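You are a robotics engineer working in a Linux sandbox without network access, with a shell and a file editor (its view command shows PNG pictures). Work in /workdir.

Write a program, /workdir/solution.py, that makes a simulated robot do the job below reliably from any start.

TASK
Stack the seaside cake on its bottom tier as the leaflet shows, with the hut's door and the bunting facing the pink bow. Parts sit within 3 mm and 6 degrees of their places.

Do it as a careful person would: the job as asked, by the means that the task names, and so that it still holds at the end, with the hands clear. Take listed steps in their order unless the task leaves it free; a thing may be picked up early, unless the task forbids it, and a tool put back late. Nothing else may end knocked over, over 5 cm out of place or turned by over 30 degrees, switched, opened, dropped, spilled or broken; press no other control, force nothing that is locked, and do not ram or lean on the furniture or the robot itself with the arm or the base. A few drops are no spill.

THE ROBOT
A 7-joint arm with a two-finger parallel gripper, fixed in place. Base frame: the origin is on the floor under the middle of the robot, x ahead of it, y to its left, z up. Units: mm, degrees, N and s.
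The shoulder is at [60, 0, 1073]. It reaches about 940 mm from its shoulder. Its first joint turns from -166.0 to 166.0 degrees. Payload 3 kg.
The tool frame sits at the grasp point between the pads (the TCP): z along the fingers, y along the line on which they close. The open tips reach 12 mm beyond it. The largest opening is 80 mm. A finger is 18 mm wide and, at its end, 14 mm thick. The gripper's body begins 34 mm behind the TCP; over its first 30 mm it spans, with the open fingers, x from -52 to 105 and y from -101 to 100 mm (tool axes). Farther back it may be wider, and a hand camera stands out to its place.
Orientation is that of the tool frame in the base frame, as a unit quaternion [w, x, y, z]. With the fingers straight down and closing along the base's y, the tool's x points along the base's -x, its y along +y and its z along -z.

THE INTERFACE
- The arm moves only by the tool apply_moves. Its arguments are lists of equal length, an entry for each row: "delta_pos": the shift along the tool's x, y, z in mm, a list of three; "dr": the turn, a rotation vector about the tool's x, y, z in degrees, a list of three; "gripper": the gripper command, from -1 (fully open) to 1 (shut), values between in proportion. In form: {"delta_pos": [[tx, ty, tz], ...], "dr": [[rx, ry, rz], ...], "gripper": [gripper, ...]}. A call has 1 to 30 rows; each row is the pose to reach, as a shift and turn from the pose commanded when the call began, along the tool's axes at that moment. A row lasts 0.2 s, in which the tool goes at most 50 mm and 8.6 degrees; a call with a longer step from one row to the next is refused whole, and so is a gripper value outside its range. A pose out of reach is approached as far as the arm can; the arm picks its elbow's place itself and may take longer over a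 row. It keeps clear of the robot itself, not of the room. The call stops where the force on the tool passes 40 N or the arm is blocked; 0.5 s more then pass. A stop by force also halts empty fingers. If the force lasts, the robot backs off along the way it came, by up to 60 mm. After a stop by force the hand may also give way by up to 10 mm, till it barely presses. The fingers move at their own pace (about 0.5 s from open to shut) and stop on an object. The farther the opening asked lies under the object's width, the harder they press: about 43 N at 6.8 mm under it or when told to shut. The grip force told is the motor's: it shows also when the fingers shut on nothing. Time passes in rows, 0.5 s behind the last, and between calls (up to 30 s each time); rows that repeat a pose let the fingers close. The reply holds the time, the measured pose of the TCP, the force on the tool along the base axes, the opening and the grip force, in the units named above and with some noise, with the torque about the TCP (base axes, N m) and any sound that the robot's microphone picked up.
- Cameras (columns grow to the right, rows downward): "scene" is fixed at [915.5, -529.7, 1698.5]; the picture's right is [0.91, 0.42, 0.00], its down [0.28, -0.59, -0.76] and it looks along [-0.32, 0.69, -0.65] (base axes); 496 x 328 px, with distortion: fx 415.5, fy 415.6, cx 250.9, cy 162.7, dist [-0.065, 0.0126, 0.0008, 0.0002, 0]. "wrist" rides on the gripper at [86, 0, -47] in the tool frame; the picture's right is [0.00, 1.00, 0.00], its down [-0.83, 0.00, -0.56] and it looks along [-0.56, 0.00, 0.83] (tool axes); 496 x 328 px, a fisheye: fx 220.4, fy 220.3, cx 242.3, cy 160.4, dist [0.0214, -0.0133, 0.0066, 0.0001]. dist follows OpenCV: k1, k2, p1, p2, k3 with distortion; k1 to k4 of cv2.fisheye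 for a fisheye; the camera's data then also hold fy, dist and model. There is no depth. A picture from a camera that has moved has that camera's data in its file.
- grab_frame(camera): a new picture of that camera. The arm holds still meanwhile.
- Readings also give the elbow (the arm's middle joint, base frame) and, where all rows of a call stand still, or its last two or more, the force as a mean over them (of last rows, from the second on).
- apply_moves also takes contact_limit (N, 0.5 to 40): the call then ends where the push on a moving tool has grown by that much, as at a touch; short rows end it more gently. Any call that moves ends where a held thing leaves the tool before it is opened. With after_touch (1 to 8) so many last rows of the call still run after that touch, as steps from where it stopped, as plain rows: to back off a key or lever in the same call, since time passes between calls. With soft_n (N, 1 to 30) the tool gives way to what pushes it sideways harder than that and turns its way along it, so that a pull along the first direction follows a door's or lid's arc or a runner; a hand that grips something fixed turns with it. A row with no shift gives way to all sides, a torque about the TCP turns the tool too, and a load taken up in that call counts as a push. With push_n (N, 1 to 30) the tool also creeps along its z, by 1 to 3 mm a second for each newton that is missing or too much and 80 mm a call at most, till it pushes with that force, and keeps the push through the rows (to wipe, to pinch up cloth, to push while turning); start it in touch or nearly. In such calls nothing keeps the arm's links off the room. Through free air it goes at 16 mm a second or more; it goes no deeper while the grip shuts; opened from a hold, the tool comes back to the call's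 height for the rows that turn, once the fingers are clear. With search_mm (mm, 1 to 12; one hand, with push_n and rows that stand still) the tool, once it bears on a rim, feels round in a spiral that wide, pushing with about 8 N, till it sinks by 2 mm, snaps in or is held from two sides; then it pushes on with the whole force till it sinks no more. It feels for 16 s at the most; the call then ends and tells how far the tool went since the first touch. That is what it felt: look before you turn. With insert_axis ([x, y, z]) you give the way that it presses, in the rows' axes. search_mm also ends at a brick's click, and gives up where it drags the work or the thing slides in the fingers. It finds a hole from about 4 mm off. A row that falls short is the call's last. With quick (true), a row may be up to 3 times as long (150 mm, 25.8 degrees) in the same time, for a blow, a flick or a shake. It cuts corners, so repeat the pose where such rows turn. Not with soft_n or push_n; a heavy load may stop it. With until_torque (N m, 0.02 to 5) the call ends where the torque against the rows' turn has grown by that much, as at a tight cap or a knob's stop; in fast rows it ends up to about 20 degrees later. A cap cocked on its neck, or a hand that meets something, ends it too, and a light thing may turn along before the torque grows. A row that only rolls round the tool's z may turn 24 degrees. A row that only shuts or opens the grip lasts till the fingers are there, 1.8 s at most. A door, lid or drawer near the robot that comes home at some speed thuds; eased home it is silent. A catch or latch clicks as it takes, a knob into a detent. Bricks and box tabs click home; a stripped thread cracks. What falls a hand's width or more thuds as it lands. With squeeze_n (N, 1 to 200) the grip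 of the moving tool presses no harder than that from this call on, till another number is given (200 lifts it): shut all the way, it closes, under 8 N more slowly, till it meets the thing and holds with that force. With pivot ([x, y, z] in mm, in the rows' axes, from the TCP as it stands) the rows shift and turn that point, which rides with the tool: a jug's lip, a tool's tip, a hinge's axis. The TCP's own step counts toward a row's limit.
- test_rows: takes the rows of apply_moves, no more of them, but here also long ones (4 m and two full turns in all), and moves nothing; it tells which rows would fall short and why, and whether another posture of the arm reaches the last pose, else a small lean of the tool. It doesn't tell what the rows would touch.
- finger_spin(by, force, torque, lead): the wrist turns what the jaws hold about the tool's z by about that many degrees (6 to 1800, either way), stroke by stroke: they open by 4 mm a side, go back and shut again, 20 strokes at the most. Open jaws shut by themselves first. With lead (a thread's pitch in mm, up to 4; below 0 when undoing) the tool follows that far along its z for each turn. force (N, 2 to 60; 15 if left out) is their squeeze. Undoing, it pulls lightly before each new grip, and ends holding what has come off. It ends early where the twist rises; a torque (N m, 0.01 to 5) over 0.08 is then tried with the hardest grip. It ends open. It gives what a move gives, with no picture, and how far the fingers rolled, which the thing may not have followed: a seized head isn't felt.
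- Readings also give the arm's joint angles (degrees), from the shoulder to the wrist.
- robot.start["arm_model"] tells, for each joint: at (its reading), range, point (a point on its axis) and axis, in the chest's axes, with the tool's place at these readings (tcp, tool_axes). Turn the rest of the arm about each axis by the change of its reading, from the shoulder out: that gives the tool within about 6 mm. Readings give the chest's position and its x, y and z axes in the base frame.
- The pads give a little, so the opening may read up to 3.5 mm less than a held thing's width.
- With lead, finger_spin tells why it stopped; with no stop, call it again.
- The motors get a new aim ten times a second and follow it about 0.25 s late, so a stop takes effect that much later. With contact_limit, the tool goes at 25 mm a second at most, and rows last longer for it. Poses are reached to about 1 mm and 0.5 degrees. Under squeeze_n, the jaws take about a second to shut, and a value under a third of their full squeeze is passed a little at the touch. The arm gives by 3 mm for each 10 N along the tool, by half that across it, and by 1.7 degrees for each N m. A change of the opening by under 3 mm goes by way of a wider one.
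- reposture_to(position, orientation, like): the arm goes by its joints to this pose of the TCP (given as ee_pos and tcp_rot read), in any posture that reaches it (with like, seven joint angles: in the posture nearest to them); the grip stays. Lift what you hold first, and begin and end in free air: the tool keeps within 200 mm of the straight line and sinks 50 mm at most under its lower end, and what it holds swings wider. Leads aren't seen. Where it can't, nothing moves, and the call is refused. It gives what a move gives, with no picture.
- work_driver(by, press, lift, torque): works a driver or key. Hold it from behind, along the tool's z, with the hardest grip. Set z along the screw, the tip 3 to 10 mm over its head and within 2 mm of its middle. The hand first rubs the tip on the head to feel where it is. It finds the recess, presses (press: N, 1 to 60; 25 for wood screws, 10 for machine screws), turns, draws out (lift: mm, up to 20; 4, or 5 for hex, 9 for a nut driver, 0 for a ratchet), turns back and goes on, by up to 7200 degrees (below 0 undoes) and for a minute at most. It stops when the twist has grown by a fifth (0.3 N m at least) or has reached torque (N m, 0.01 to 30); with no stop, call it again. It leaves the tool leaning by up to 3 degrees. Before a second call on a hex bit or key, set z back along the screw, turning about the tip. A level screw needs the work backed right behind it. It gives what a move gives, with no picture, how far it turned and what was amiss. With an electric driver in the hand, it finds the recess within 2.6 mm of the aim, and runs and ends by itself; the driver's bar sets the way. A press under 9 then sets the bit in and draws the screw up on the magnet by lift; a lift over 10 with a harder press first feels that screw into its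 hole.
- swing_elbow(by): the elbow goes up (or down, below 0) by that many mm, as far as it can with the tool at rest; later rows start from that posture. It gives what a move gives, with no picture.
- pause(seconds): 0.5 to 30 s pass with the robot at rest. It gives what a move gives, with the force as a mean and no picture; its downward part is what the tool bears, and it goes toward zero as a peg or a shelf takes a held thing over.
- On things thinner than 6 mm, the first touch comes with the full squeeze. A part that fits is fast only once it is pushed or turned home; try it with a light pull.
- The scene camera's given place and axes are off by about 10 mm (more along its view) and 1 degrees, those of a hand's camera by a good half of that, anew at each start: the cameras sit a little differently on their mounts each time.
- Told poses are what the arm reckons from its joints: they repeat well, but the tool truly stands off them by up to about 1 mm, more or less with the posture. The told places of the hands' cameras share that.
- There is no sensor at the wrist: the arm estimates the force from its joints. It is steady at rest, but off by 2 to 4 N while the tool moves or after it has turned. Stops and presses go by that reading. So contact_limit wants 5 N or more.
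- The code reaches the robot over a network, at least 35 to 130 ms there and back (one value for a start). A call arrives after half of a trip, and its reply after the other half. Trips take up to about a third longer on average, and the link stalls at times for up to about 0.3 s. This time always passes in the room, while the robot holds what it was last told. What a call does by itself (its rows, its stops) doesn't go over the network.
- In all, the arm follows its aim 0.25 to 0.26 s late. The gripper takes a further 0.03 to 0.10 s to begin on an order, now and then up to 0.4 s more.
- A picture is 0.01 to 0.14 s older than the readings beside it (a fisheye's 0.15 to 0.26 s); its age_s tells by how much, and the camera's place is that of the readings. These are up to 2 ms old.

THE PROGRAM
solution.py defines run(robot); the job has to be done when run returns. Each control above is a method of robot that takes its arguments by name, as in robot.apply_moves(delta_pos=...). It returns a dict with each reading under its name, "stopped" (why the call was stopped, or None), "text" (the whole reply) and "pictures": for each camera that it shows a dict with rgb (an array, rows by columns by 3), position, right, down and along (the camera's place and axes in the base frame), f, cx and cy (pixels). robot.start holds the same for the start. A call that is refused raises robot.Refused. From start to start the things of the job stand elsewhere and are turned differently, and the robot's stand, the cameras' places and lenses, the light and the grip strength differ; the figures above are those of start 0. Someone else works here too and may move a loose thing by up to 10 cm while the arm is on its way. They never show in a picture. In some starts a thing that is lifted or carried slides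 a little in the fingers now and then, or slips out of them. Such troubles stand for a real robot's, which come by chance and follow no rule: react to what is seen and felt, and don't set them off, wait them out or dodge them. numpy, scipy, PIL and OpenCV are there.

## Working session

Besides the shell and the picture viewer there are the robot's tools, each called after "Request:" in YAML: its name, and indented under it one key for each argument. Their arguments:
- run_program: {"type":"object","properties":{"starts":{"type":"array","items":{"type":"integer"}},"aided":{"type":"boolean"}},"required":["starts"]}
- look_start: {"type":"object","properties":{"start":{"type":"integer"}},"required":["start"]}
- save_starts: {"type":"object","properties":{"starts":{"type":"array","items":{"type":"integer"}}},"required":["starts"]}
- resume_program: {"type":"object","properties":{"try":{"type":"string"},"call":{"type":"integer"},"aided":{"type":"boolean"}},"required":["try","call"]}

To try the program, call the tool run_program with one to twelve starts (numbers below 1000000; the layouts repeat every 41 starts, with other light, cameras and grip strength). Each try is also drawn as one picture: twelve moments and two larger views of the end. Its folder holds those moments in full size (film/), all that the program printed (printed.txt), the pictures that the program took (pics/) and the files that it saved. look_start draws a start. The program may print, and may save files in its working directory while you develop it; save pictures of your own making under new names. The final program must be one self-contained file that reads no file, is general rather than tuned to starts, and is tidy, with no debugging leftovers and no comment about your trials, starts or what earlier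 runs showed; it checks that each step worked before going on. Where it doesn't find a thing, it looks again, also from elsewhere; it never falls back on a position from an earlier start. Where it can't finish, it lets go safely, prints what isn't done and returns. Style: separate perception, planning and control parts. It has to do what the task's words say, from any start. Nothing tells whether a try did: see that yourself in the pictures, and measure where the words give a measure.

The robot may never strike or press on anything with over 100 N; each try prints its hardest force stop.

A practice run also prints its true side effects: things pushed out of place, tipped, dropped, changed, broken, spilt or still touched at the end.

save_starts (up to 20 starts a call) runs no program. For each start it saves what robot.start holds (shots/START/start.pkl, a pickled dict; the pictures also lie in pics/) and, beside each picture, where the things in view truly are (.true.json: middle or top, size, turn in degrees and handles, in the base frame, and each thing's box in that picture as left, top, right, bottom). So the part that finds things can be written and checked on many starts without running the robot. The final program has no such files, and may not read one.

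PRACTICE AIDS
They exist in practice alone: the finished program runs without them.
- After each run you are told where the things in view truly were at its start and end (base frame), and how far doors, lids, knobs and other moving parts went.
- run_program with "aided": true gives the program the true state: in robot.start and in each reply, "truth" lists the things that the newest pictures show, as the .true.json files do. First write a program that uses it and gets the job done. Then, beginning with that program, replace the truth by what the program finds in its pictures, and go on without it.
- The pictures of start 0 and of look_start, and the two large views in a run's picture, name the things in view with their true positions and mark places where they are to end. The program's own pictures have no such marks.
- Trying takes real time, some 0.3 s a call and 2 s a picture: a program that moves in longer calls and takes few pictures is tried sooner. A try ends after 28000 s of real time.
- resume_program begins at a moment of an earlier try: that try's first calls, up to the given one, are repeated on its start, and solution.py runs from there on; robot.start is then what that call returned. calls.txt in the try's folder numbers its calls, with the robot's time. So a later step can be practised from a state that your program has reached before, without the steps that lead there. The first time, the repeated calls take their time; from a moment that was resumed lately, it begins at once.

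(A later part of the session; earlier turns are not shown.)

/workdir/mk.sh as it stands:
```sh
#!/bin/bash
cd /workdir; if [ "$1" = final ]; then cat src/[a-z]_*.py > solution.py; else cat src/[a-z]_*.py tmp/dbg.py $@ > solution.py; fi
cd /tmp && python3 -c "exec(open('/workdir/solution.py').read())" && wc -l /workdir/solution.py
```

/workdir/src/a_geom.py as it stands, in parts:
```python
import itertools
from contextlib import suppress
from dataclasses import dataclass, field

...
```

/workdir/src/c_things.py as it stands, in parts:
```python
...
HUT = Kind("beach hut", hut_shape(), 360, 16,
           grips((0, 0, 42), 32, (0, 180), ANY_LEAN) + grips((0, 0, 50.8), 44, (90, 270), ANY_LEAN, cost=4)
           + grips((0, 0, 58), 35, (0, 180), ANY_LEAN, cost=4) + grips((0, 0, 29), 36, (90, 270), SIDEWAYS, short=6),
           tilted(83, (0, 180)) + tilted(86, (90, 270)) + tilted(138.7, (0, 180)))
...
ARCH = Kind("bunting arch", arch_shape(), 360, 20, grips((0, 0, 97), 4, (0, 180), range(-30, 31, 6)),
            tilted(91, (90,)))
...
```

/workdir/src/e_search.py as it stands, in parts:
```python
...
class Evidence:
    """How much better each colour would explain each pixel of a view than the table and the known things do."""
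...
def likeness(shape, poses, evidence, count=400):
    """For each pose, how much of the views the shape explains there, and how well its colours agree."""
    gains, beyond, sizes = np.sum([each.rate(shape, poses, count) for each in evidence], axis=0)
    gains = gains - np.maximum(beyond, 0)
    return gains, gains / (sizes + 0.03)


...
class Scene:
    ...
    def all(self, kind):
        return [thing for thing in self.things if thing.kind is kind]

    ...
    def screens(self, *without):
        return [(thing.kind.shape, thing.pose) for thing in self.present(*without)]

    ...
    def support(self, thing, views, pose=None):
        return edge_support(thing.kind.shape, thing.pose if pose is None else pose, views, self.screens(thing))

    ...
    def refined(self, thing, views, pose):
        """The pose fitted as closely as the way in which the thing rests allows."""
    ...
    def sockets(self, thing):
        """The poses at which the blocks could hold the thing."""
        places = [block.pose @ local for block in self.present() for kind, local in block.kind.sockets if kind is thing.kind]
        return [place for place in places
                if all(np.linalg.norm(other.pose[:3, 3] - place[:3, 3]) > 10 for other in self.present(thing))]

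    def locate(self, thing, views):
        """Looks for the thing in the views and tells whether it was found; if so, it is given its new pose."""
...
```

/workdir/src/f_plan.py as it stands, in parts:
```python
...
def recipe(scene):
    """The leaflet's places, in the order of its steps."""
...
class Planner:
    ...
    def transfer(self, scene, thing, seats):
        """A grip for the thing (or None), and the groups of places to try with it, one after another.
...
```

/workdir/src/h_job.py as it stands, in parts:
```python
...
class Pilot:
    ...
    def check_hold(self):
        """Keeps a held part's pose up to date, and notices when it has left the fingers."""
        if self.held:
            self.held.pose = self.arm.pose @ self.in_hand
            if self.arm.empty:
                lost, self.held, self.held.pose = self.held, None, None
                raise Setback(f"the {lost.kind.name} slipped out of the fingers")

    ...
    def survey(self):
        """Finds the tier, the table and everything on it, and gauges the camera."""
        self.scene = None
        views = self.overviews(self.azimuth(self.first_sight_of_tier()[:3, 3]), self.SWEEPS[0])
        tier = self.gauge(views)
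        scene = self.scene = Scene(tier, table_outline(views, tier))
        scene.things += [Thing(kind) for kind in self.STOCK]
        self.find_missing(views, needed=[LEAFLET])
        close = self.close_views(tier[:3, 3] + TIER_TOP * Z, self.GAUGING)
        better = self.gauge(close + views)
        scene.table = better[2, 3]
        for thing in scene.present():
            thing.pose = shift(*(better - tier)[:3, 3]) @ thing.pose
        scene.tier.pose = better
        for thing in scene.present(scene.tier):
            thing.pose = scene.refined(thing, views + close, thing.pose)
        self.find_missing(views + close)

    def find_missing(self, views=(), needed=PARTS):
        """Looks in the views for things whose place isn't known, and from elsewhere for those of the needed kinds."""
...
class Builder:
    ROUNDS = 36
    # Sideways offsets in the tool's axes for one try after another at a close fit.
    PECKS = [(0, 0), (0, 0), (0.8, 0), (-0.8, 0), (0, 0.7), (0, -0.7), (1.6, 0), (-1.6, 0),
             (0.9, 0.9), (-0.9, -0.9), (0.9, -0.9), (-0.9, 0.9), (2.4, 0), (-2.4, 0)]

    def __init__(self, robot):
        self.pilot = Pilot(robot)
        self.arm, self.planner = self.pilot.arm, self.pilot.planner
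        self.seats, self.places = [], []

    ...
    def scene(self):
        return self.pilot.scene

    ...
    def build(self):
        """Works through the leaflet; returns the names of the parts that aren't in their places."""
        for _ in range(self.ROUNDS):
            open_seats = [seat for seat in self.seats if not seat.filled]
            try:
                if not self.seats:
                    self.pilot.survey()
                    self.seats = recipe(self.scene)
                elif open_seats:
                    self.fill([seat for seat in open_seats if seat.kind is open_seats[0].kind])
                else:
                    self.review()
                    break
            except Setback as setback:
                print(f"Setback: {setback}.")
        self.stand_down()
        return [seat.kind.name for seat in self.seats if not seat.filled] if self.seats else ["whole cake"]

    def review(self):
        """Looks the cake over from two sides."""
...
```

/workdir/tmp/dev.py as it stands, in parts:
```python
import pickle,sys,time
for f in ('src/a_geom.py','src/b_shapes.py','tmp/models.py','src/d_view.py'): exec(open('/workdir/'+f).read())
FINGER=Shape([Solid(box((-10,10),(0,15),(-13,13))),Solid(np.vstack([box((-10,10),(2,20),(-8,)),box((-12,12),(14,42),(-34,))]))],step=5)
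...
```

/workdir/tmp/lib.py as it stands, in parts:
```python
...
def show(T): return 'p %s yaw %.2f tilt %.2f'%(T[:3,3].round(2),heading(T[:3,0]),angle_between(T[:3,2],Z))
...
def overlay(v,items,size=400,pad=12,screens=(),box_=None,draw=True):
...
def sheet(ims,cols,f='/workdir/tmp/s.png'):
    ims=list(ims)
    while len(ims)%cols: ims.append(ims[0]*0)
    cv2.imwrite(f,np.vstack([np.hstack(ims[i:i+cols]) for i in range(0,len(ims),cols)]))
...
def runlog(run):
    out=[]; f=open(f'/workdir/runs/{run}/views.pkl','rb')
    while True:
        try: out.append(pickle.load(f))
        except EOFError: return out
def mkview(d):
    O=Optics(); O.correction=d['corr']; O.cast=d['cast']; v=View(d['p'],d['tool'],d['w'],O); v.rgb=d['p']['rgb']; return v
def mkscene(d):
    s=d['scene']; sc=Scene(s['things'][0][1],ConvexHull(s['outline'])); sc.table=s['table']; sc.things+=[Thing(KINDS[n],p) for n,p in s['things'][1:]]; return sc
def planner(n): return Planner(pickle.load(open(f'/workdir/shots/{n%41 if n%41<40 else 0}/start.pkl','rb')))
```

```bash
cd /workdir/runs; tail -8 021_start66/trace.txt | cut -c1-260; echo; grep -E "released|press|picked|sight" 021_start66/trace.txt | grep -v follow| cut -c1-200; cat ../tmp/lib.py ../tmp/why.py ../tmp/mock.py
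```

```text
 549.8 locate bunting arch [56, 57] True p[485.4 647.3 745.1] y-0.1 t2.2 0.82 ERR [ 0.2 -0.7  0.7] y-0 t2 0.6s
 549.8 grasp bunting arch 1 (0.0, 4, 'lean 2') 0.2s
 568.2 picked bunting arch v 58 w 4.2
 574.1 sight 59 hand [ 0.1 -0.2  0.1 -0.2  0.   0. ] 0.80 base [-0.7 -0.4 -0.  -0. ] 0.74 w 4.2 ERR [ 0.3 -0.   1. ] y0 t0
 576.8 sight 60 hand [ 0.2 -0.4  0.   0.1  0.  -0. ] 0.82 base [ 0.1 -0.2 -0.  -0.1] 0.70 w 4.2 ERR [ 0.4 -0.6  0.8] y0 t0
 585.3 press 28 8 False went 24.2 side [0.3 0. ] [-1.1, -0.3, 6.6]
 589.8 SETBACK the bunting arch doesn't sit in its place v 61
 600.9 locate bunting arch [62, 63] True p[226.4 666.2 944.8] y0.0 t2.3 0.77 ERR [ 0.3 -0.6  2.4] y0 t3 2.6s

  93.5 picked beach hut v 10 w 31.7
 104.1 sight 11 hand [-2.1  0.4  0.2 -0.   0.3  0.1] 0.75 base [ 0.2 -0.   0.1  0.1] 0.93 w 31.7 ERR [-0.6 -0.   1.1] y-0 t1
 106.7 sight 12 hand [-0.3 -0.2  0.5  0.1  0.3  0.1] 0.67 base [ 0.   0.   0.  -0.1] 0.85 w 31.7 ERR [-0.6 -0.2  1.2] y0 t1
 119.8 press 24 12 False went 22.4 side [0.  0.3] [-2.7, 0.7, 2.5]
 124.7 released beach hut v 13 [ 2.1  0.  -0.1 -0.   0.   0.1] 0.68 ERR [ 0.9 -0.5  1.3] y0 t0
 156.9 picked beach ball v 16 w 25.8
 161.3 sight 17 hand [-0.5 -0.2 -0.3 -0.1  0.8  0.7] 0.83 base [ 0.9 -0.1  0.1  0.1] 0.93 w 25.8 ERR [ 1.2 -0.6  0.9] y0 t0
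 164.1 sight 18 hand [-0.3  0.1 -0.   0.2  0.1  0.2] 0.83 base [ 0.2  0.2  0.  -0. ] 0.92 w 25.8 ERR [ 1.1 -0.2  1.1] y-0 t1
 171.1 press 26 12 False went 24.0 side [-0.2  0.2] [0.4, -2.8, 17.4]
 175.8 released beach ball v 19 [-0.6 -0.8 -0.   0.  -0.  -0.6] 0.83 ERR [ 0.4 -0.2  1.6] y0 t0
 206.4 picked cake pillar v 22 w 23.4
 211.6 sight 23 hand [ 0.1 -0.2 -0.5  0.2 -0.   0.1] 0.77 base [-0.5 -0.7  0.  -0.3] 0.92 w 23.4 ERR [-0.2 -1.1  1.4] y1 t0
 214.2 sight 24 hand [ 0.4  0.4 -0.1  0.  -0.   0.1] 0.76 base [ 0.1  0.1  0.  -0. ] 0.91 w 23.4 ERR [-0.1 -0.9  1.4] y1 t0
 226.8 press 46 12 False went 43.2 side [0.2 1. ] [-1.0, -4.2, 11.0]
 230.9 released cake pillar v 25 [ 0.3  0.4  0.  -0.  -0.  -0. ] 0.74 ERR [1.  0.3 2. ] y2 t0
 265.9 picked cake pillar v 28 w 24.3
 278.4 sight 29 hand [ 0.4 -0.2 -0.1 -0.1  0.1  0. ] 0.77 base [ 0.3  0.4 -0.   0.1] 0.90 w 24.3 ERR [ 0.5 -0.1  1. ] y-2 t0
 281.0 sight 30 hand [ 0.3 -0.6 -0.1 -0.  -0.  -0. ] 0.75 base [-0.1 -0.3 -0.  -0. ] 0.89 w 24.3 ERR [ 0.7 -1.2  1.4] y-2 t0
 288.8 press 46 12 False went 41.7 side [0.2 0.4] [-2.2, -1.2, 11.0]
 294.2 released cake pillar v 31 [-0.5 -0.2  0.  -0.   0.  90.2] 0.67 ERR [ 0.3 -0.9  2. ] y-2 t0
 325.2 picked cake pillar v 34 w 23.8
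 337.4 sight 35 hand [ 0.6 -0.7  0.  -0.1  0.2 -0.1] 0.71 base [ 0.1  0.1 -0.   0.1] 0.93 w 23.8 ERR [ 0.8 -0.6  1.1] y1 t0
 339.8 sight 36 hand [ 0.6 -0.2  0.1 -0.1  0.1 -0.1] 0.72 base [-0.3 -0.1 -0.  -0. ] 0.92 w 23.8 ERR [ 0.1 -0.8  1.1] y1 t0
 349.9 press 46 12 False went 44.1 side [ 0.3 -0.2] [-2.1, -2.1, 4.0]
 354.0 released cake pillar v 37 [-0.1  0.2  0.   0.   0.  89.9] 0.71 ERR [-0.7  0.2  1.9] y-0 t0
 384.9 picked cake pillar v 40 w 23.6
 389.2 sight 41 hand [ 0.2  0.2  0.1  0.3 -0.3  0.1] 0.71 base [ 0.1  0.3  0.  -0. ] 0.89 w 23.6 ERR [ 0.1 -1.1  1.5] y1 t0
 391.9 sight 42 hand [-0.1 -0.  -0.2 -0.1 -0.   0.1] 0.73 base [0.2 0.2 0.  0.1] 0.87 w 23.6 ERR [ 0.8 -0.8  1.2] y1 t0
 404.7 press 46 12 False went 44.3 side [-0.2  0.8] [1.2, -0.9, 2.8]
 409.4 released cake pillar v 43 [-0.6 -0.9  0.   0.  -0.   0. ] 0.75 ERR [ 0.2 -1.3  2. ] y-1 t0
 441.3 picked separator plate v 46 w 11.8
 447.1 sight 47 hand [-0.3 -0.2  0.2 -0.   0.1  0.1] 0.61 base [ 0. -0.  0.  0.] 0.74 w 11.8 ERR [ 0.4 -0.3  0.6] y-0 t0
 449.4 sight 48 hand [ 0.4  0.3 -0.  -0.   0.   0. ] 0.66 base [ 0. -0.  0.  0.] 0.78 w 11.8 ERR [-0.1 -0.3  0.4] y-0 t0
 452.8 press 12 6 False went 11.8 side [0.4 0.3] [1.9, -0.9, 1.1]
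 457.1 press 12 6 False went 12.5 side [ 0.3 -0.1] [1.3, -3.6, 0.0]
 461.6 press 12 6 True went 6.8 side [ 0.  -0.1] [1.1, 1.6, 2.4]
 468.7 press 17 12 False went 12.7 side [-0.1  0.2] [2.0, -1.8, 7.1]
 473.2 released separator plate v 49 [-0.4 -0.2 -0.  -0.   0.  45.1] 0.66 ERR [ 0.5 -0.6  2. ] y-0 t0
 508.8 picked top tier v 52 w 21.9
 514.3 sight 53 hand [ 0.2  0.   0.2  0.   0.1 -0.1] 0.88 base [0.2 0.1 0.  0. ] 0.55 w 21.9 ERR [ 0.9 -1.   1.2] y0 t0
 516.7 sight 54 hand [ 0.1 -0.3  0.2  0.  -0.1 -0. ] 0.88 base [-0.2  0.2  0.  -0. ] 0.54 w 21.9 ERR [ 0.4 -0.6  1.4] y0 t0
 526.4 press 41.5 12 False went 36.7 side [0.1 0.7] [-2.2, -1.6, 7.2]
 531.3 released top tier v 55 [ 0.1  1.1 -0.  -0.   0.   0.1] 0.75 ERR [ 0.4 -0.2  2. ] y0 t0
 568.2 picked bunting arch v 58 w 4.2
 574.1 sight 59 hand [ 0.1 -0.2  0.1 -0.2  0.   0. ] 0.80 base [-0.7 -0.4 -0.  -0. ] 0.74 w 4.2 ERR [ 0.3 -0.   1. ] y0 t0
 576.8 sight 60 hand [ 0.2 -0.4  0.   0.1  0.  -0. ] 0.82 base [ 0.1 -0.2 -0.  -0.1] 0.70 w 4.2 ERR [ 0.4 -0.6  0.8] y0 t0
 585.3 press 28 8 False went 24.2 side [0.3 0. ] [-1.1, -0.3, 6.6]
import pickle,sys,time,glob,json
for f in sorted(glob.glob('/workdir/src/[a-z]_*.py')): exec(compile(open(f).read(),f,'exec'))
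def Pose(r):
    q=r['tcp_rot']; T=shift(*r['ee_pos']); T[:3,:3]=Rotation.from_quat([*q[1:],q[0]]).as_matrix(); return T
def at(x,y,z,yaw): return shift(x,y,z)@turn(Z,yaw)
def show(T): return 'p %s yaw %.2f tilt %.2f'%(T[:3,3].round(2),heading(T[:3,0]),angle_between(T[:3,2],Z))
np.set_printoptions(suppress=True,linewidth=200)
def logviews(run,O,f='log.pkl'):
    out=[]
    for tag,p,T,w in pickle.load(open(f'/workdir/runs/{run}/{f}','rb')):
        v=View(p,T,w,O); v.rgb=p['rgb']; v.tag=tag; out.append(v)
    return out
def overlay(v,items,size=400,pad=12,screens=(),box_=None,draw=True):
    ls=[Outline(s,p,v,screens,2) for s,p in items]; px=np.vstack([l.pixels for l in ls if len(l.points)] or [np.array([[0,0],[496,328.]])])
    lo,hi=px.min(0)-pad,px.max(0)+pad
    if box_ is not None: lo,hi=np.array(box_[:2]),np.array(box_[2:])
    c=(lo+hi)/2; k=size/(hi-lo).max()
    M=np.array([[-k,0,size/2+k*c[0]],[0,-k,size/2+k*c[1]]])
    im=cv2.warpAffine(v.rgb[:,:,::-1],M,(size,size),flags=cv2.INTER_CUBIC)
    for l in ls:
        if not len(l.points) or not draw: continue
        t=l.match(np.zeros(len(l.points)),0.8)[0]
        for q,g in zip(l.pixels@M[:,:2].T+M[:,2],t): cv2.circle(im,(int(q[0]*16),int(q[1]*16)),14,(255,0,0) if g>0.4 else (0,0,255),-1,cv2.LINE_AA,4)
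    return im
def sheet(ims,cols,f='/workdir/tmp/s.png'):
    ims=list(ims)
    while len(ims)%cols: ims.append(ims[0]*0)
    cv2.imwrite(f,np.vstack([np.hstack(ims[i:i+cols]) for i in range(0,len(ims),cols)]))
_d=open('/workdir/tmp/dev.py').read(); exec(_d[_d.index('import inspect'):]); exec(open('/workdir/tmp/models.py').read())
def O24():
    O=Optics(); O.correction=nudge([6.77,2.42,12.6,.17,.35,-.42]); return O
def picviews(run,O,names=None):
    out=[]; st=pickle.load(open('/workdir/shots/%d/start.pkl'%(int(run.split('start')[1])%41),'rb')); v=View(st['pictures']['wrist'],Pose(st),80,O); M=inverse(v.tool)@v.told
    for f in sorted(glob.glob(f'/workdir/runs/{run}/pics/*wrist.json')):
        p=json.load(open(f)); p['rgb']=cv2.imread(f[:-4]+'png')[:,:,::-1].copy(); v=View(p,np.eye(4),80,O); v.tool=v.told@inverse(M); v.rgb=p['rgb']; out.append(v)
    return out
def truth0(n):
    T={}
    for c in ('scene','wrist'):
        for t in json.load(open(f'/workdir/shots/{n%41}/pics/000_{c}.true.json'))['things']: T[(t['name'],tuple(t['centre']))]=t
    return list(T.values())
KINDS={k.name:k for k in (TIER,HUT,BALL,PILLAR,PLATE,TOP_TIER,ARCH)}
def truethings(tr,dz=0):
    out=[]
    for t in tr:
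        if t['name'] in KINDS and t['tilt']<5:
            out.append(Thing(KINDS[t['name']],at(*t['centre'][:2],t['foot_top_z'][0]+dz,t['yaw'])))
    P=[t.pose for t in out if t.kind is PILLAR]; A=[t.pose for t in out if t.kind is ARCH][0]
    out.append(Thing(RACK,at(*np.mean([p[:2,3] for p in P],0),740+dz,heading(P[0][:3,0])))); out.append(Thing(FOAM,A@shift(y=-38.3,z=-4)))
    return out
KINDS.update({k.name:k for k in (FOAM,RACK,LEAFLET)})
def runlog(run):
    out=[]; f=open(f'/workdir/runs/{run}/views.pkl','rb')
    while True:
        try: out.append(pickle.load(f))
        except EOFError: return out
def mkview(d):
    O=Optics(); O.correction=d['corr']; O.cast=d['cast']; v=View(d['p'],d['tool'],d['w'],O); v.rgb=d['p']['rgb']; return v
def mkscene(d):
    s=d['scene']; sc=Scene(s['things'][0][1],ConvexHull(s['outline'])); sc.table=s['table']; sc.things+=[Thing(KINDS[n],p) for n,p in s['things'][1:]]; return sc
def planner(n): return Planner(pickle.load(open(f'/workdir/shots/{n%41 if n%41<40 else 0}/start.pkl','rb')))
import sys; A=sys.argv[1:]; sys.argv=sys.argv[:1]
exec(open('/workdir/tmp/mock.py').read())
from collections import Counter
def reasons(P,poses,rel,opening,moves):
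    j,sp=P.kinematics.solve(poses); out=[]
    for k in range(len(poses)):
        why=None
        for m,(b,a) in enumerate([(np.eye(4),np.eye(4))]+moves):
            jj,s=P.kinematics.solve((b@poses[k]@a)[None],j[k:k+1])
            if sp[k]<=0 or s[0]<=0: why='reach%d'%m; break
            tools,pts,ax=P.kinematics.forward(jj); F=np.eye(4); F[:3]=np.stack([np.cross(ax[0,5],ax[0,4]),ax[0,5],ax[0,4],pts[0,4]],-1)
            w=[]
            if rel.gaps(carry(F,FOREARM_POINTS),12).min()<12: w.append('forearm')
            if rel.gaps(carry(tools,finger_points(opening)),4).min()<2: w.append('finger')
            g=rel.gaps(carry(tools,HAND_POINTS),4)[0]
            if g.min()<4: w.append('hand%s%.0f'%(HAND_POINTS[g.argmin()].round().astype(int).tolist(),g.min()) if V else 'hand')
            if w: why='+'.join(w)+'@%d'%m; break
        out.append(why or 'ok')
    return out
def plan_pic(sc,size=480):
    r=sc.relief(); c=r._cells(sc.tier.pose[:3,3]); h=r.heights[c[0]-240:c[0]+240,c[1]-240:c[1]+240]
    im=cv2.applyColorMap(np.clip((h-sc.table)*1.6,0,255).astype(np.uint8),cv2.COLORMAP_TURBO)
    o=(r._cells(np.array([60,0,0.]))-c+240)[::-1]
    for rad in (700,800,850): cv2.circle(im,tuple(int(x) for x in o),rad//2,(255,255,255),1)
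    return cv2.resize(im[::-1,::-1].copy(),(size,size))
V=False
def why(n,b,name):
    sc=b.scene; kind=KINDS[name]; P=b.planner; th=[t for t in b.loose() if t.kind is kind][0]; rel=sc.relief(th)
    spin=turn(Z,heading(th.pose[2,:2])) if kind in (BALL,PILLAR) and th.tilt>3 else np.eye(4)
    gs=[g for g in kind.grips if (th.pose@spin@g.pose)[2,2]<-0.3 and abs((th.pose@spin@g.pose)[2,1])<0.25]
    tools=np.array([th.pose@spin@g.pose for g in gs]); rs=[]
    for w in {g.width for g in gs}:
        i=[k for k,g in enumerate(gs) if g.width==w]; rs+=list(zip(i,reasons(P,tools[i],rel,w+20,[(np.eye(4),shift(z=-70)),(shift(z=45),np.eye(4))])))
    print(n,name,show(th.pose),'reach %.0f'%np.linalg.norm((th.middle-P.kinematics.shoulder)[:2]),Counter(r for _,r in rs).most_common(12 if V else 8))
    return plan_pic(sc)
if A:
    V=len(A)>1; ims=[]
    for n in eval(A[0]):
        un,log,b=simulate(n); ims.append(why(n,b,un[0]) if un else plan_pic(scene_of(n))); cv2.putText(ims[-1],str(n),(5,25),0,0.8,(255,255,255),2)
    sheet(ims,4)
exec(open('/workdir/tmp/lib.py').read())
class Refused(Exception): pass
class Mock:
    Refused=Refused
    def __init__(s,n):
        s.start=pickle.load(open(f'/workdir/shots/{n}/start.pkl','rb')); s.K=Kinematics(s.start); s.T=Pose(s.start); s.j=np.array(s.start['joint angles'],float); s.w=80; s.width=0; s.calls=0; s.notes=[]
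    def reply(s,stopped=None):
        x,y,z,w=Rotation.from_matrix(s.T[:3,:3]).as_quat(); s.calls+=1
        return {'ee_pos':s.T[:3,3].tolist(),'tcp_rot':[w,x,y,z],'joint angles':s.j.tolist(),'gripper_width':s.w,'stopped':stopped}
    def apply_moves(s,delta_pos,dr,gripper,**o):
        T0=s.T; rows=np.c_[delta_pos,dr]; prev=np.eye(4)
        for r in rows:
            d=difference(prev,nudge(r)); prev=nudge(r)
            if np.linalg.norm(d[:3])>50 or np.linalg.norm(d[3:])>8.6: s.notes.append('LONG ROW %s'%d.round(1))
        for r in rows[::4].tolist()+[rows[-1]]:
            s.T=T0@nudge(r); j,sp=s.K.solve(s.T[None],s.j[None]); 
            if sp[0]<-9: s.notes.append('spare %.0f'%sp[0])
            else: s.j=j[0]
        s.w=max((1-gripper[-1])*40,s.width if gripper[-1]>0.999 else 0); return s.reply()
    def reposture_to(s,position,orientation,like):
        s.j=np.array(like); return s.reply()
def scene_of(n):
    tr=truth0(n); th=truethings(tr); tier=[t for t in th if t.kind is TIER][0]; R=[t for t in th if t.kind is RACK][0].pose
    R=max((R@turn(Z,a) for a in (0,90,180,270)),key=lambda R:R[:3,0]@unit(tier.pose[:3,3]-R[:3,3]))
    sc=Scene(tier.pose,ConvexHull(carry(R,box((-420,870),(-140,580),(0,)))[:,:2])); sc.things+=[t for t in th if t is not tier]
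    sc.things.append(Thing(LEAFLET,R@at(-40,415,0,0)))
    for t in tr:
        if t['tilt']>5:
            k=KINDS[t['name']]; up={70:k.lying[0],83:k.lying[1],86:k.lying[2]}.get(t['tilt'],tilted(t['tilt'],(0,))[0])
            sc.things.append(Thing(k)); lay(sc,sc.things[-1],up,t['centre'][:2],t['yaw'])
    return sc
def lay(sc,th,up,xy,yaw):
    p=turn(Z,yaw)@swing(up,Z); c=carry(p,th.kind.shape.centre[None])[0]
    th.pose=shift(xy[0]-c[0],xy[1]-c[1],sc.table-carry(p,th.kind.shape.corners)[:,2].min())@p
Pilot.snap=lambda s: type('V',(),{'tool':s.arm.pose})
Scene.locate=lambda s,t,v: True
Scene.gone_from=lambda s,t,v: False
Scene.fitted=lambda s,t,v,f,pose=None,**k: t.pose if pose is None else pose
Scene.support=lambda *a,**k: 1
Builder.feel_for_pegs=lambda s,g: g
def _press(s,depth,force):
    b=s.builder; z=b.seat_z+(s.aim[2,3]-b.pilot.held.pose[2,3]); s.slide(shift(z=z-s.aim[2,3])@s.aim,5); return True
Arm.press=_press
_pl=Planner.placings
def simulate(n,change=None,verbose=False):
    r=Mock(n); b=Builder(r); b.arm.builder=b; sc=scene_of(n); log=[]
    if change: log.append(change(sc))
    def survey():
        p=b.pilot; p.overviews(p.azimuth(sc.tier.middle),p.SWEEPS[0]); p.scene=sc
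        v=p.close_views(sc.tier.pose[:3,3]+TIER_TOP*Z,p.GAUGING)
        if len(v)<5: log.append('gauge%d'%len(v))
    b.pilot.survey=survey; b.SETBACKS=1; b.ROUNDS=14
    pick=b.pick; sight=b.sight; cv=b.pilot.close_views
    def cv_(t,w,*a):
        v=cv(t,w,*a)
        if len(v)<len(w): log.append('views%d/%d'%(len(v),len(w)))
        return v
    b.pilot.close_views=cv_
    def pick_(th,g):
        r.width=g.width; lean=angle_between(g.pose[:3,2],-Z)
        if g.cost>2.5 or lean>25 or verbose: log.append('%s w%d %.0f/%.0f'%(th.kind.name.split()[-1],g.width,angle_between((th.pose@g.pose)[:3,2],-Z),lean))
        pick(th,g)
    def sight_(seat):
        b.seat_z=seat.pose[2,3]
        if not seat.base and log[-1:]!=['park']: log.append('park')
    b.pick=pick_; b.sight=sight_
    def pr(s): 
        if 'SETBACK '+s not in log: log.append('SETBACK '+s)
    globals()['print']=pr
    try: un=b.build()
    finally: del globals()['print']
    return un,log+sorted(set(r.notes))[:3],b
if __name__=='__main__' and len(sys.argv)>1:
    for n in eval(sys.argv[1]):
        t0=time.time(); un,log,b=simulate(n); print(n,'FAIL '+un[0] if un else 'ok',log,'%.0fs'%(time.time()-t0),flush=True)
```

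View /workdir/runs/021_start80/film.png

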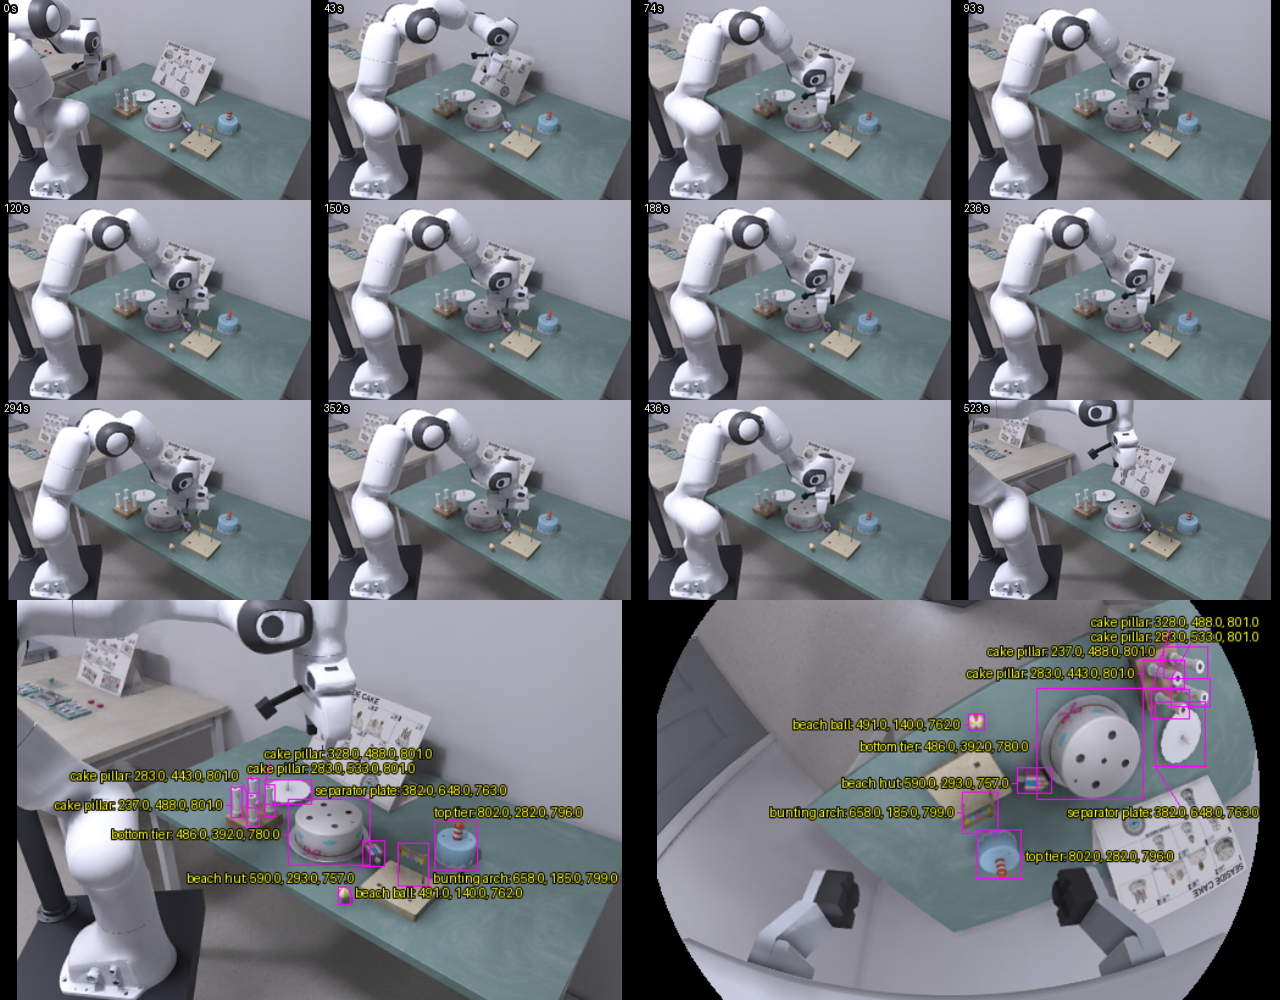

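```bash
cd /workdir; sed -i 's/                lost, self.held, self.held.pose = self.held, None, None/                lost, self.held = self.held, None\n                lost.pose = None/' src/h_job.py; cat > tmp/t1.py <<'E'
exec(open('/workdir/tmp/lib.py').read())
L=runlog('021_start80')
vs=[mkview(d) for d in L[:10]]
for v in vs[:3]: v.optics=vs[9].optics
sc=mkscene(L[9]); arch=sc.all(ARCH)[0]; hut=sc.all(HUT)[0]
print(show(arch.pose))
ev=[Evidence(v,sc,sc.screens(arch)) for v in vs[:3]]
for s in sc.sockets(arch):
    p=sc.refined(arch,vs[:3],s); print(show(s),show(p),likeness(ARCH.shape,p[None],ev),sc.support(arch,vs[:3],p))
print(sc.locate(arch,vs[:8]),show(arch.pose))
P=planner(80); print(sc.locate(hut,vs[8:10]),show(hut.pose))
seats=recipe(sc); g,_=P.transfer(sc,hut,seats[:1]); print(g)
sheet([overlay(v,[(ARCH.shape,arch.pose)],300) for v in vs[:3]]+[overlay(v,[(ARCH.shape,arch.pose)],300,draw=False) for v in vs[:3]],3)
E
OMP_NUM_THREADS=1 python3 tmp/t1.py
```

```text
p [660.17 186.04 746.32] yaw 134.70 tilt 3.01
p [658.58 186.77 743.72] yaw -44.88 tilt 0.03 p [658.63 190.45 744.39] yaw -43.22 tilt 6.55 (array([0.1135749]), array([0.3035871])) 0.5715385983164759
p [604.53 132.49 743.72] yaw 135.12 tilt 0.03 p [607.88 137.53 744.38] yaw 133.50 tilt 5.98 (array([-0.60520069]), array([-1.55743611])) 0.10222521632016206
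True p [659.29 186.96 743.49] yaw -44.86 tilt 1.94
True p [597.6  259.03 754.61] yaw 14.20 tilt 86.18
None
```

View /workdir/tmp/s.png

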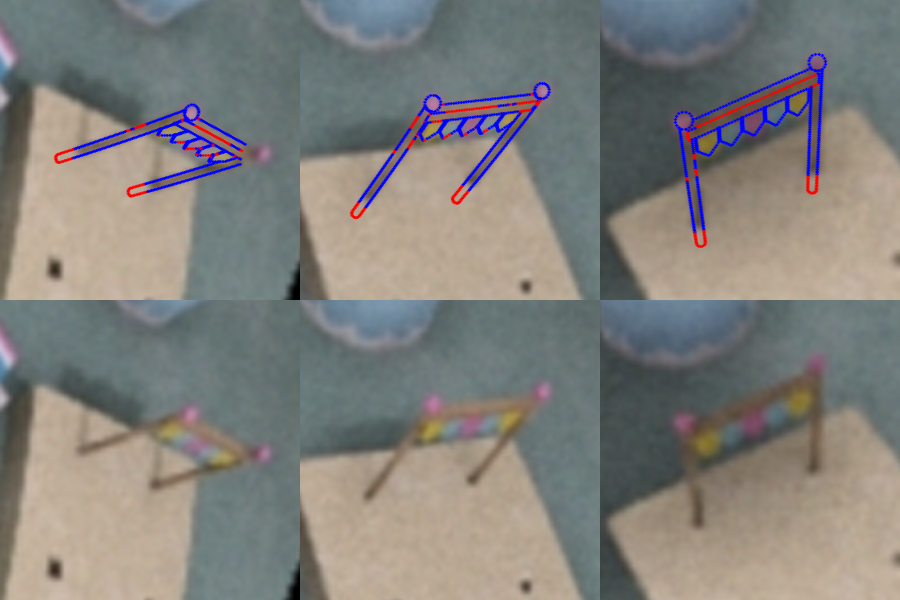

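```bash
cd /workdir; python3 - <<'E'
import re
p='src/h_job.py'; s=open(p).read()
s=s.replace("""            thing.pose = scene.refined(thing, views + close, thing.pose)
        self.find_missing(views + close)""","""            thing.pose = scene.refined(thing, views + close, thing.pose)
            if scene.support(thing, views + close) < 0.65:
                scene.locate(thing, views + close)
        self.find_missing(views + close)""")
s=s.replace("""        for _ in range(self.ROUNDS):
            open_seats""","""        setbacks = Counter()
        for _ in range(self.ROUNDS):
            open_seats""")
s=s.replace("""                print(f"Setback: {setback}.")
""","""                print(f"Setback: {setback}.")
                setbacks[str(setback)] += 1
                if setbacks[str(setback)] == self.PATIENCE:
                    break
""")
s=s.replace("    ROUNDS = 36\n","    ROUNDS, PATIENCE = 40, 5\n")
open(p,'w').write(s)
p='src/a_geom.py'; s=open(p).read()
s=s.replace("import itertools\n","import itertools\nfrom collections import Counter\n")
open(p,'w').write(s)
E
./mk.sh
```

```text
1690 /workdir/solution.py
```

Request:
run_program:
  starts: [44,110,113,102,89,96,124,135]
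  aided: true

```text
start 44: the program ran to its end; ended at 564 s after 351 calls; force stops 0; side effects: none; picture: runs/022_start44/film.png
truly, at the start (base frame, mm): bottom tier middle [209.0, 578.0, 780.0], turned -11.0 degrees; cake pillar middle [-27.0, 513.0, 801.0], turned 0.0 degrees; cake pillar middle [37.0, 513.0, 801.0], turned 0.0 degrees; cake pillar middle [-27.0, 577.0, 801.0], turned 0.0 degrees; cake pillar middle [37.0, 577.0, 801.0], turned 0.0 degrees; separator plate middle [-34.0, 695.0, 763.0], turned 4.0 degrees; top tier middle [385.0, 813.0, 796.0], turned 127.0 degrees; beach hut middle [600.0, 487.0, 775.0], turned 3.0 degrees; beach ball middle [397.0, 606.0, 762.0], turned 27.0 degrees; bunting arch middle [485.0, 596.0, 799.0], turned 0.0 degrees
truly, at the end (base frame, mm): bottom tier middle [208.0, 578.0, 780.0], turned -11.0 degrees; cake pillar middle [253.0, 608.0, 839.0], turned -11.0 degrees; cake pillar middle [164.0, 547.0, 839.0], turned -10.0 degrees; cake pillar middle [239.0, 533.0, 839.0], turned -10.0 degrees; separator plate middle [209.0, 578.0, 911.0], turned -11.0 degrees; top tier middle [261.0, 720.0, 790.0], turned 178.0 degrees; beach hut middle [208.0, 578.0, 839.0], turned -11.0 degrees; beach ball middle [276.0, 565.0, 824.0], turned 169.0 degrees; bunting arch middle [485.0, 596.0, 799.0], turned 0.0 degrees
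Setback: the top tier slipped out of the fingers.
Setback: there is no way to take hold of the top tier.
Setback: there is no way to take hold of the top tier.
Setback: there is no way to take hold of the top tier.
Setback: there is no way to take hold of the top tier.
Setback: there is no way to take hold of the top tier.
Not done: top tier, bunting arch.

start 110: the program ran to its end; ended at 717 s after 473 calls; force stops 0; side effects: none; picture: runs/022_start110/film.png
truly, at the start (base frame, mm): bottom tier middle [220.0, 685.0, 780.0], turned 174.0 degrees; cake pillar middle [-27.0, 513.0, 801.0], turned 0.0 degrees; cake pillar middle [37.0, 513.0, 801.0], turned 0.0 degrees; cake pillar middle [-27.0, 577.0, 801.0], turned 0.0 degrees; cake pillar middle [37.0, 577.0, 801.0], turned 0.0 degrees; separator plate middle [-4.0, 754.0, 763.0], turned 2.0 degrees; top tier middle [514.0, 754.0, 796.0], turned 158.0 degrees; beach hut middle [628.0, 658.0, 775.0], turned 26.0 degrees; beach ball middle [531.0, 452.0, 762.0], turned 0.0 degrees; bunting arch middle [485.0, 596.0, 799.0], turned 0.0 degrees
truly, at the end (base frame, mm): bottom tier middle [220.0, 684.0, 780.0], turned 174.0 degrees; cake pillar middle [186.0, 726.0, 839.0], turned -139.0 degrees; cake pillar middle [178.0, 651.0, 839.0], turned -110.0 degrees; cake pillar middle [254.0, 643.0, 839.0], turned 175.0 degrees; separator plate middle [220.0, 685.0, 911.0], turned -95.0 degrees; top tier middle [221.0, 685.0, 957.0], turned 175.0 degrees; beach hut middle [220.0, 685.0, 839.0], turned 174.0 degrees; beach ball middle [151.0, 691.0, 824.0], turned -141.0 degrees; bunting arch middle [222.0, 686.0, 998.0], turned 175.0 degrees
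The cake is stacked.

start 113: the program ran to its end; ended at 639 s after 392 calls; force stops 0; side effects: none; picture: runs/022_start113/film.png
truly, at the start (base frame, mm): bottom tier middle [679.0, 322.0, 780.0], turned 111.0 degrees; cake pillar middle [379.0, 417.0, 801.0], turned -45.0 degrees; cake pillar middle [424.0, 372.0, 801.0], turned -45.0 degrees; cake pillar middle [424.0, 462.0, 801.0], turned -45.0 degrees; cake pillar middle [470.0, 417.0, 801.0], turned -45.0 degrees; separator plate middle [519.0, 561.0, 763.0], turned 127.0 degrees; top tier middle [919.0, 218.0, 796.0], turned -60.0 degrees; beach hut middle [914.0, 14.0, 775.0], turned 142.0 degrees; beach ball middle [530.0, 177.0, 762.0], turned 40.0 degrees; bunting arch middle [800.0, 114.0, 799.0], turned -45.0 degrees
truly, at the end (base frame, mm): bottom tier middle [679.0, 323.0, 780.0], turned 111.0 degrees; cake pillar middle [727.0, 300.0, 839.0], turned -160.0 degrees; cake pillar middle [701.0, 372.0, 839.0], turned -146.0 degrees; cake pillar middle [657.0, 274.0, 839.0], turned -161.0 degrees; cake pillar middle [629.0, 345.0, 839.0], turned -122.0 degrees; separator plate middle [679.0, 323.0, 911.0], turned -69.0 degrees; top tier middle [679.0, 323.0, 957.0], turned -69.0 degrees; beach hut middle [679.0, 323.0, 839.0], turned 111.0 degrees; beach ball middle [654.0, 387.0, 824.0], turned 81.0 degrees; bunting arch middle [681.0, 323.0, 998.0], turned 111.0 degrees
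The cake is stacked.

start 102: the program ran to its end; ended at 568 s after 352 calls; force stops 0; side effects: none; picture: runs/022_start102/film.png
truly, at the start (base frame, mm): bottom tier middle [236.0, 600.0, 780.0], turned -46.0 degrees; cake pillar middle [-27.0, 513.0, 801.0], turned 0.0 degrees; cake pillar middle [37.0, 513.0, 801.0], turned 0.0 degrees; cake pillar middle [-27.0, 577.0, 801.0], turned 0.0 degrees; cake pillar middle [37.0, 577.0, 801.0], turned 0.0 degrees; separator plate middle [-127.0, 721.0, 763.0], turned -27.0 degrees; top tier middle [493.0, 739.0, 796.0], turned -21.0 degrees; beach hut middle [618.0, 601.0, 775.0], turned -79.0 degrees; beach ball middle [441.0, 526.0, 768.0], turned -1.0 degrees; bunting arch middle [485.0, 596.0, 799.0], turned 0.0 degrees
truly, at the end (base frame, mm): bottom tier middle [236.0, 600.0, 780.0], turned -46.0 degrees; cake pillar middle [289.0, 599.0, 839.0], turned -47.0 degrees; cake pillar middle [234.0, 546.0, 839.0], turned -46.0 degrees; cake pillar middle [182.0, 601.0, 839.0], turned -55.0 degrees; separator plate middle [236.0, 600.0, 911.0], turned -137.0 degrees; top tier middle [236.0, 600.0, 957.0], turned -46.0 degrees; beach hut middle [236.0, 600.0, 839.0], turned -46.0 degrees; beach ball middle [284.0, 550.0, 824.0], turned 74.0 degrees; bunting arch middle [237.0, 600.0, 998.0], turned -46.0 degrees
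The cake is stacked.

start 89: the program ran to its end; ended at 941 s after 661 calls; force stops 0; side effects: none; picture: runs/022_start89/film.png
truly, at the start (base frame, mm): bottom tier middle [610.0, 169.0, 780.0], turned -149.0 degrees; cake pillar middle [308.0, 276.0, 801.0], turned -45.0 degrees; cake pillar middle [353.0, 231.0, 801.0], turned -45.0 degrees; cake pillar middle [353.0, 321.0, 801.0], turned -45.0 degrees; cake pillar middle [399.0, 276.0, 801.0], turned -45.0 degrees; separator plate middle [472.0, 412.0, 763.0], turned 62.0 degrees; top tier middle [866.0, 69.0, 796.0], turned 113.0 degrees; beach hut middle [853.0, -155.0, 775.0], turned 154.0 degrees; beach ball middle [810.0, -193.0, 750.0], turned -123.0 degrees; bunting arch middle [729.0, -27.0, 799.0], turned -45.0 degrees; leaflet middle [626.0, 606.0, 873.0], turned -42.0 degrees
truly, at the end (base frame, mm): bottom tier middle [609.0, 168.0, 780.0], turned -149.0 degrees; cake pillar middle [661.0, 155.0, 839.0], turned -164.0 degrees; cake pillar middle [596.0, 116.0, 839.0], turned 179.0 degrees; cake pillar middle [557.0, 181.0, 839.0], turned -175.0 degrees; separator plate middle [609.0, 168.0, 911.0], turned 31.0 degrees; top tier middle [609.0, 169.0, 957.0], turned -148.0 degrees; beach hut middle [609.0, 168.0, 839.0], turned -149.0 degrees; beach ball middle [550.0, 133.0, 824.0], turned -179.0 degrees; bunting arch middle [610.0, 167.0, 998.0], turned -148.0 degrees
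Setback: the bunting arch doesn't sit in its place.
Setback: the bunting arch is nowhere to be seen.
Setback: the bunting arch is nowhere to be seen.
Setback: the bunting arch is nowhere to be seen.
Setback: the bunting arch is nowhere to be seen.
Setback: the bunting arch is nowhere to be seen.
Not done: bunting arch.

start 96: the program ran to its end; ended at 268 s after 112 calls; force stops 0; side effects: none; picture: runs/022_start96/film.png
truly, at the start (base frame, mm): bottom tier middle [194.0, 609.0, 780.0], turned -101.0 degrees; cake pillar middle [-77.0, 463.0, 801.0], turned 0.0 degrees; cake pillar middle [-13.0, 463.0, 801.0], turned 0.0 degrees; cake pillar middle [-77.0, 527.0, 801.0], turned 0.0 degrees; cake pillar middle [-13.0, 527.0, 801.0], turned 0.0 degrees; separator plate middle [-84.0, 662.0, 763.0], turned 115.0 degrees; top tier middle [403.0, 759.0, 796.0], turned 15.0 degrees; beach hut middle [469.0, 399.0, 775.0], turned 152.0 degrees; beach ball middle [635.0, 556.0, 753.0], turned -77.0 degrees; bunting arch middle [435.0, 546.0, 799.0], turned 0.0 degrees
truly, at the end (base frame, mm): bottom tier middle [194.0, 609.0, 780.0], turned -101.0 degrees; cake pillar middle [-77.0, 463.0, 801.0], turned 0.0 degrees; cake pillar middle [-13.0, 463.0, 801.0], turned 0.0 degrees; cake pillar middle [-77.0, 527.0, 801.0], turned 0.0 degrees; cake pillar middle [-13.0, 527.0, 801.0], turned 0.0 degrees; separator plate middle [-84.0, 662.0, 763.0], turned 115.0 degrees; top tier middle [403.0, 759.0, 796.0], turned 15.0 degrees; beach hut middle [194.0, 609.0, 839.0], turned -101.0 degrees; beach ball middle [635.0, 556.0, 753.0], turned -77.0 degrees; bunting arch middle [435.0, 546.0, 799.0], turned 0.0 degrees
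Setback: there is no way to take hold of the beach ball.
Setback: there is no way to take hold of the beach ball.
Setback: there is no way to take hold of the beach ball.
Setback: there is no way to take hold of the beach ball.
Setback: there is no way to take hold of the beach ball.
Not done: beach ball, cake pillar, cake pillar, cake pillar, cake pillar, separator plate, top tier, bunting arch.

start 124: the program ran to its end; ended at 604 s after 364 calls; force stops 0; side effects: none; picture: runs/022_start124/film.png
truly, at the start (base frame, mm): bottom tier middle [595.0, 303.0, 780.0], turned -55.0 degrees; cake pillar middle [308.0, 417.0, 801.0], turned -45.0 degrees; cake pillar middle [353.0, 372.0, 801.0], turned -45.0 degrees; cake pillar middle [353.0, 463.0, 801.0], turned -45.0 degrees; cake pillar middle [399.0, 417.0, 801.0], turned -45.0 degrees; separator plate middle [491.0, 564.0, 763.0], turned 140.0 degrees; top tier middle [908.0, 234.0, 796.0], turned 46.0 degrees; beach hut middle [380.0, 269.0, 775.0], turned 98.0 degrees; beach ball middle [736.0, -36.0, 762.0], turned -107.0 degrees; bunting arch middle [729.0, 114.0, 799.0], turned -45.0 degrees
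truly, at the end (base frame, mm): bottom tier middle [595.0, 303.0, 780.0], turned -55.0 degrees; cake pillar middle [604.0, 356.0, 839.0], turned -48.0 degrees; cake pillar middle [542.0, 312.0, 839.0], turned 35.0 degrees; cake pillar middle [586.0, 250.0, 839.0], turned -29.0 degrees; separator plate middle [596.0, 303.0, 911.0], turned 125.0 degrees; top tier middle [596.0, 303.0, 957.0], turned 125.0 degrees; beach hut middle [595.0, 303.0, 839.0], turned -55.0 degrees; beach ball middle [635.0, 247.0, 824.0], turned -100.0 degrees; bunting arch middle [596.0, 304.0, 998.0], turned -55.0 degrees
The cake is stacked.

start 135: the program ran to its end; ended at 574 s after 349 calls; force stops 1, the hardest at 40 N; side effects: none; picture: runs/022_start135/film.png
truly, at the start (base frame, mm): bottom tier middle [374.0, 551.0, 780.0], turned -45.0 degrees; cake pillar middle [96.0, 629.0, 801.0], turned -45.0 degrees; cake pillar middle [141.0, 584.0, 801.0], turned -45.0 degrees; cake pillar middle [141.0, 675.0, 801.0], turned -45.0 degrees; cake pillar middle [187.0, 629.0, 801.0], turned -45.0 degrees; separator plate middle [208.0, 815.0, 763.0], turned -145.0 degrees; top tier middle [604.0, 490.0, 796.0], turned -14.0 degrees; beach hut middle [336.0, 377.0, 775.0], turned 160.0 degrees; beach ball middle [628.0, 272.0, 762.0], turned 147.0 degrees; bunting arch middle [517.0, 326.0, 799.0], turned -45.0 degrees
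truly, at the end (base frame, mm): bottom tier middle [374.0, 551.0, 780.0], turned -45.0 degrees; cake pillar middle [428.0, 551.0, 839.0], turned -136.0 degrees; cake pillar middle [374.0, 605.0, 839.0], turned -90.0 degrees; cake pillar middle [375.0, 497.0, 839.0], turned -120.0 degrees; cake pillar middle [321.0, 551.0, 839.0], turned -132.0 degrees; separator plate middle [375.0, 551.0, 911.0], turned -44.0 degrees; top tier middle [375.0, 551.0, 957.0], turned -44.0 degrees; beach hut middle [374.0, 551.0, 839.0], turned -45.0 degrees; beach ball middle [423.0, 503.0, 824.0], turned 90.0 degrees; bunting arch middle [376.0, 552.0, 998.0], turned -44.0 degrees
The cake is stacked.
```

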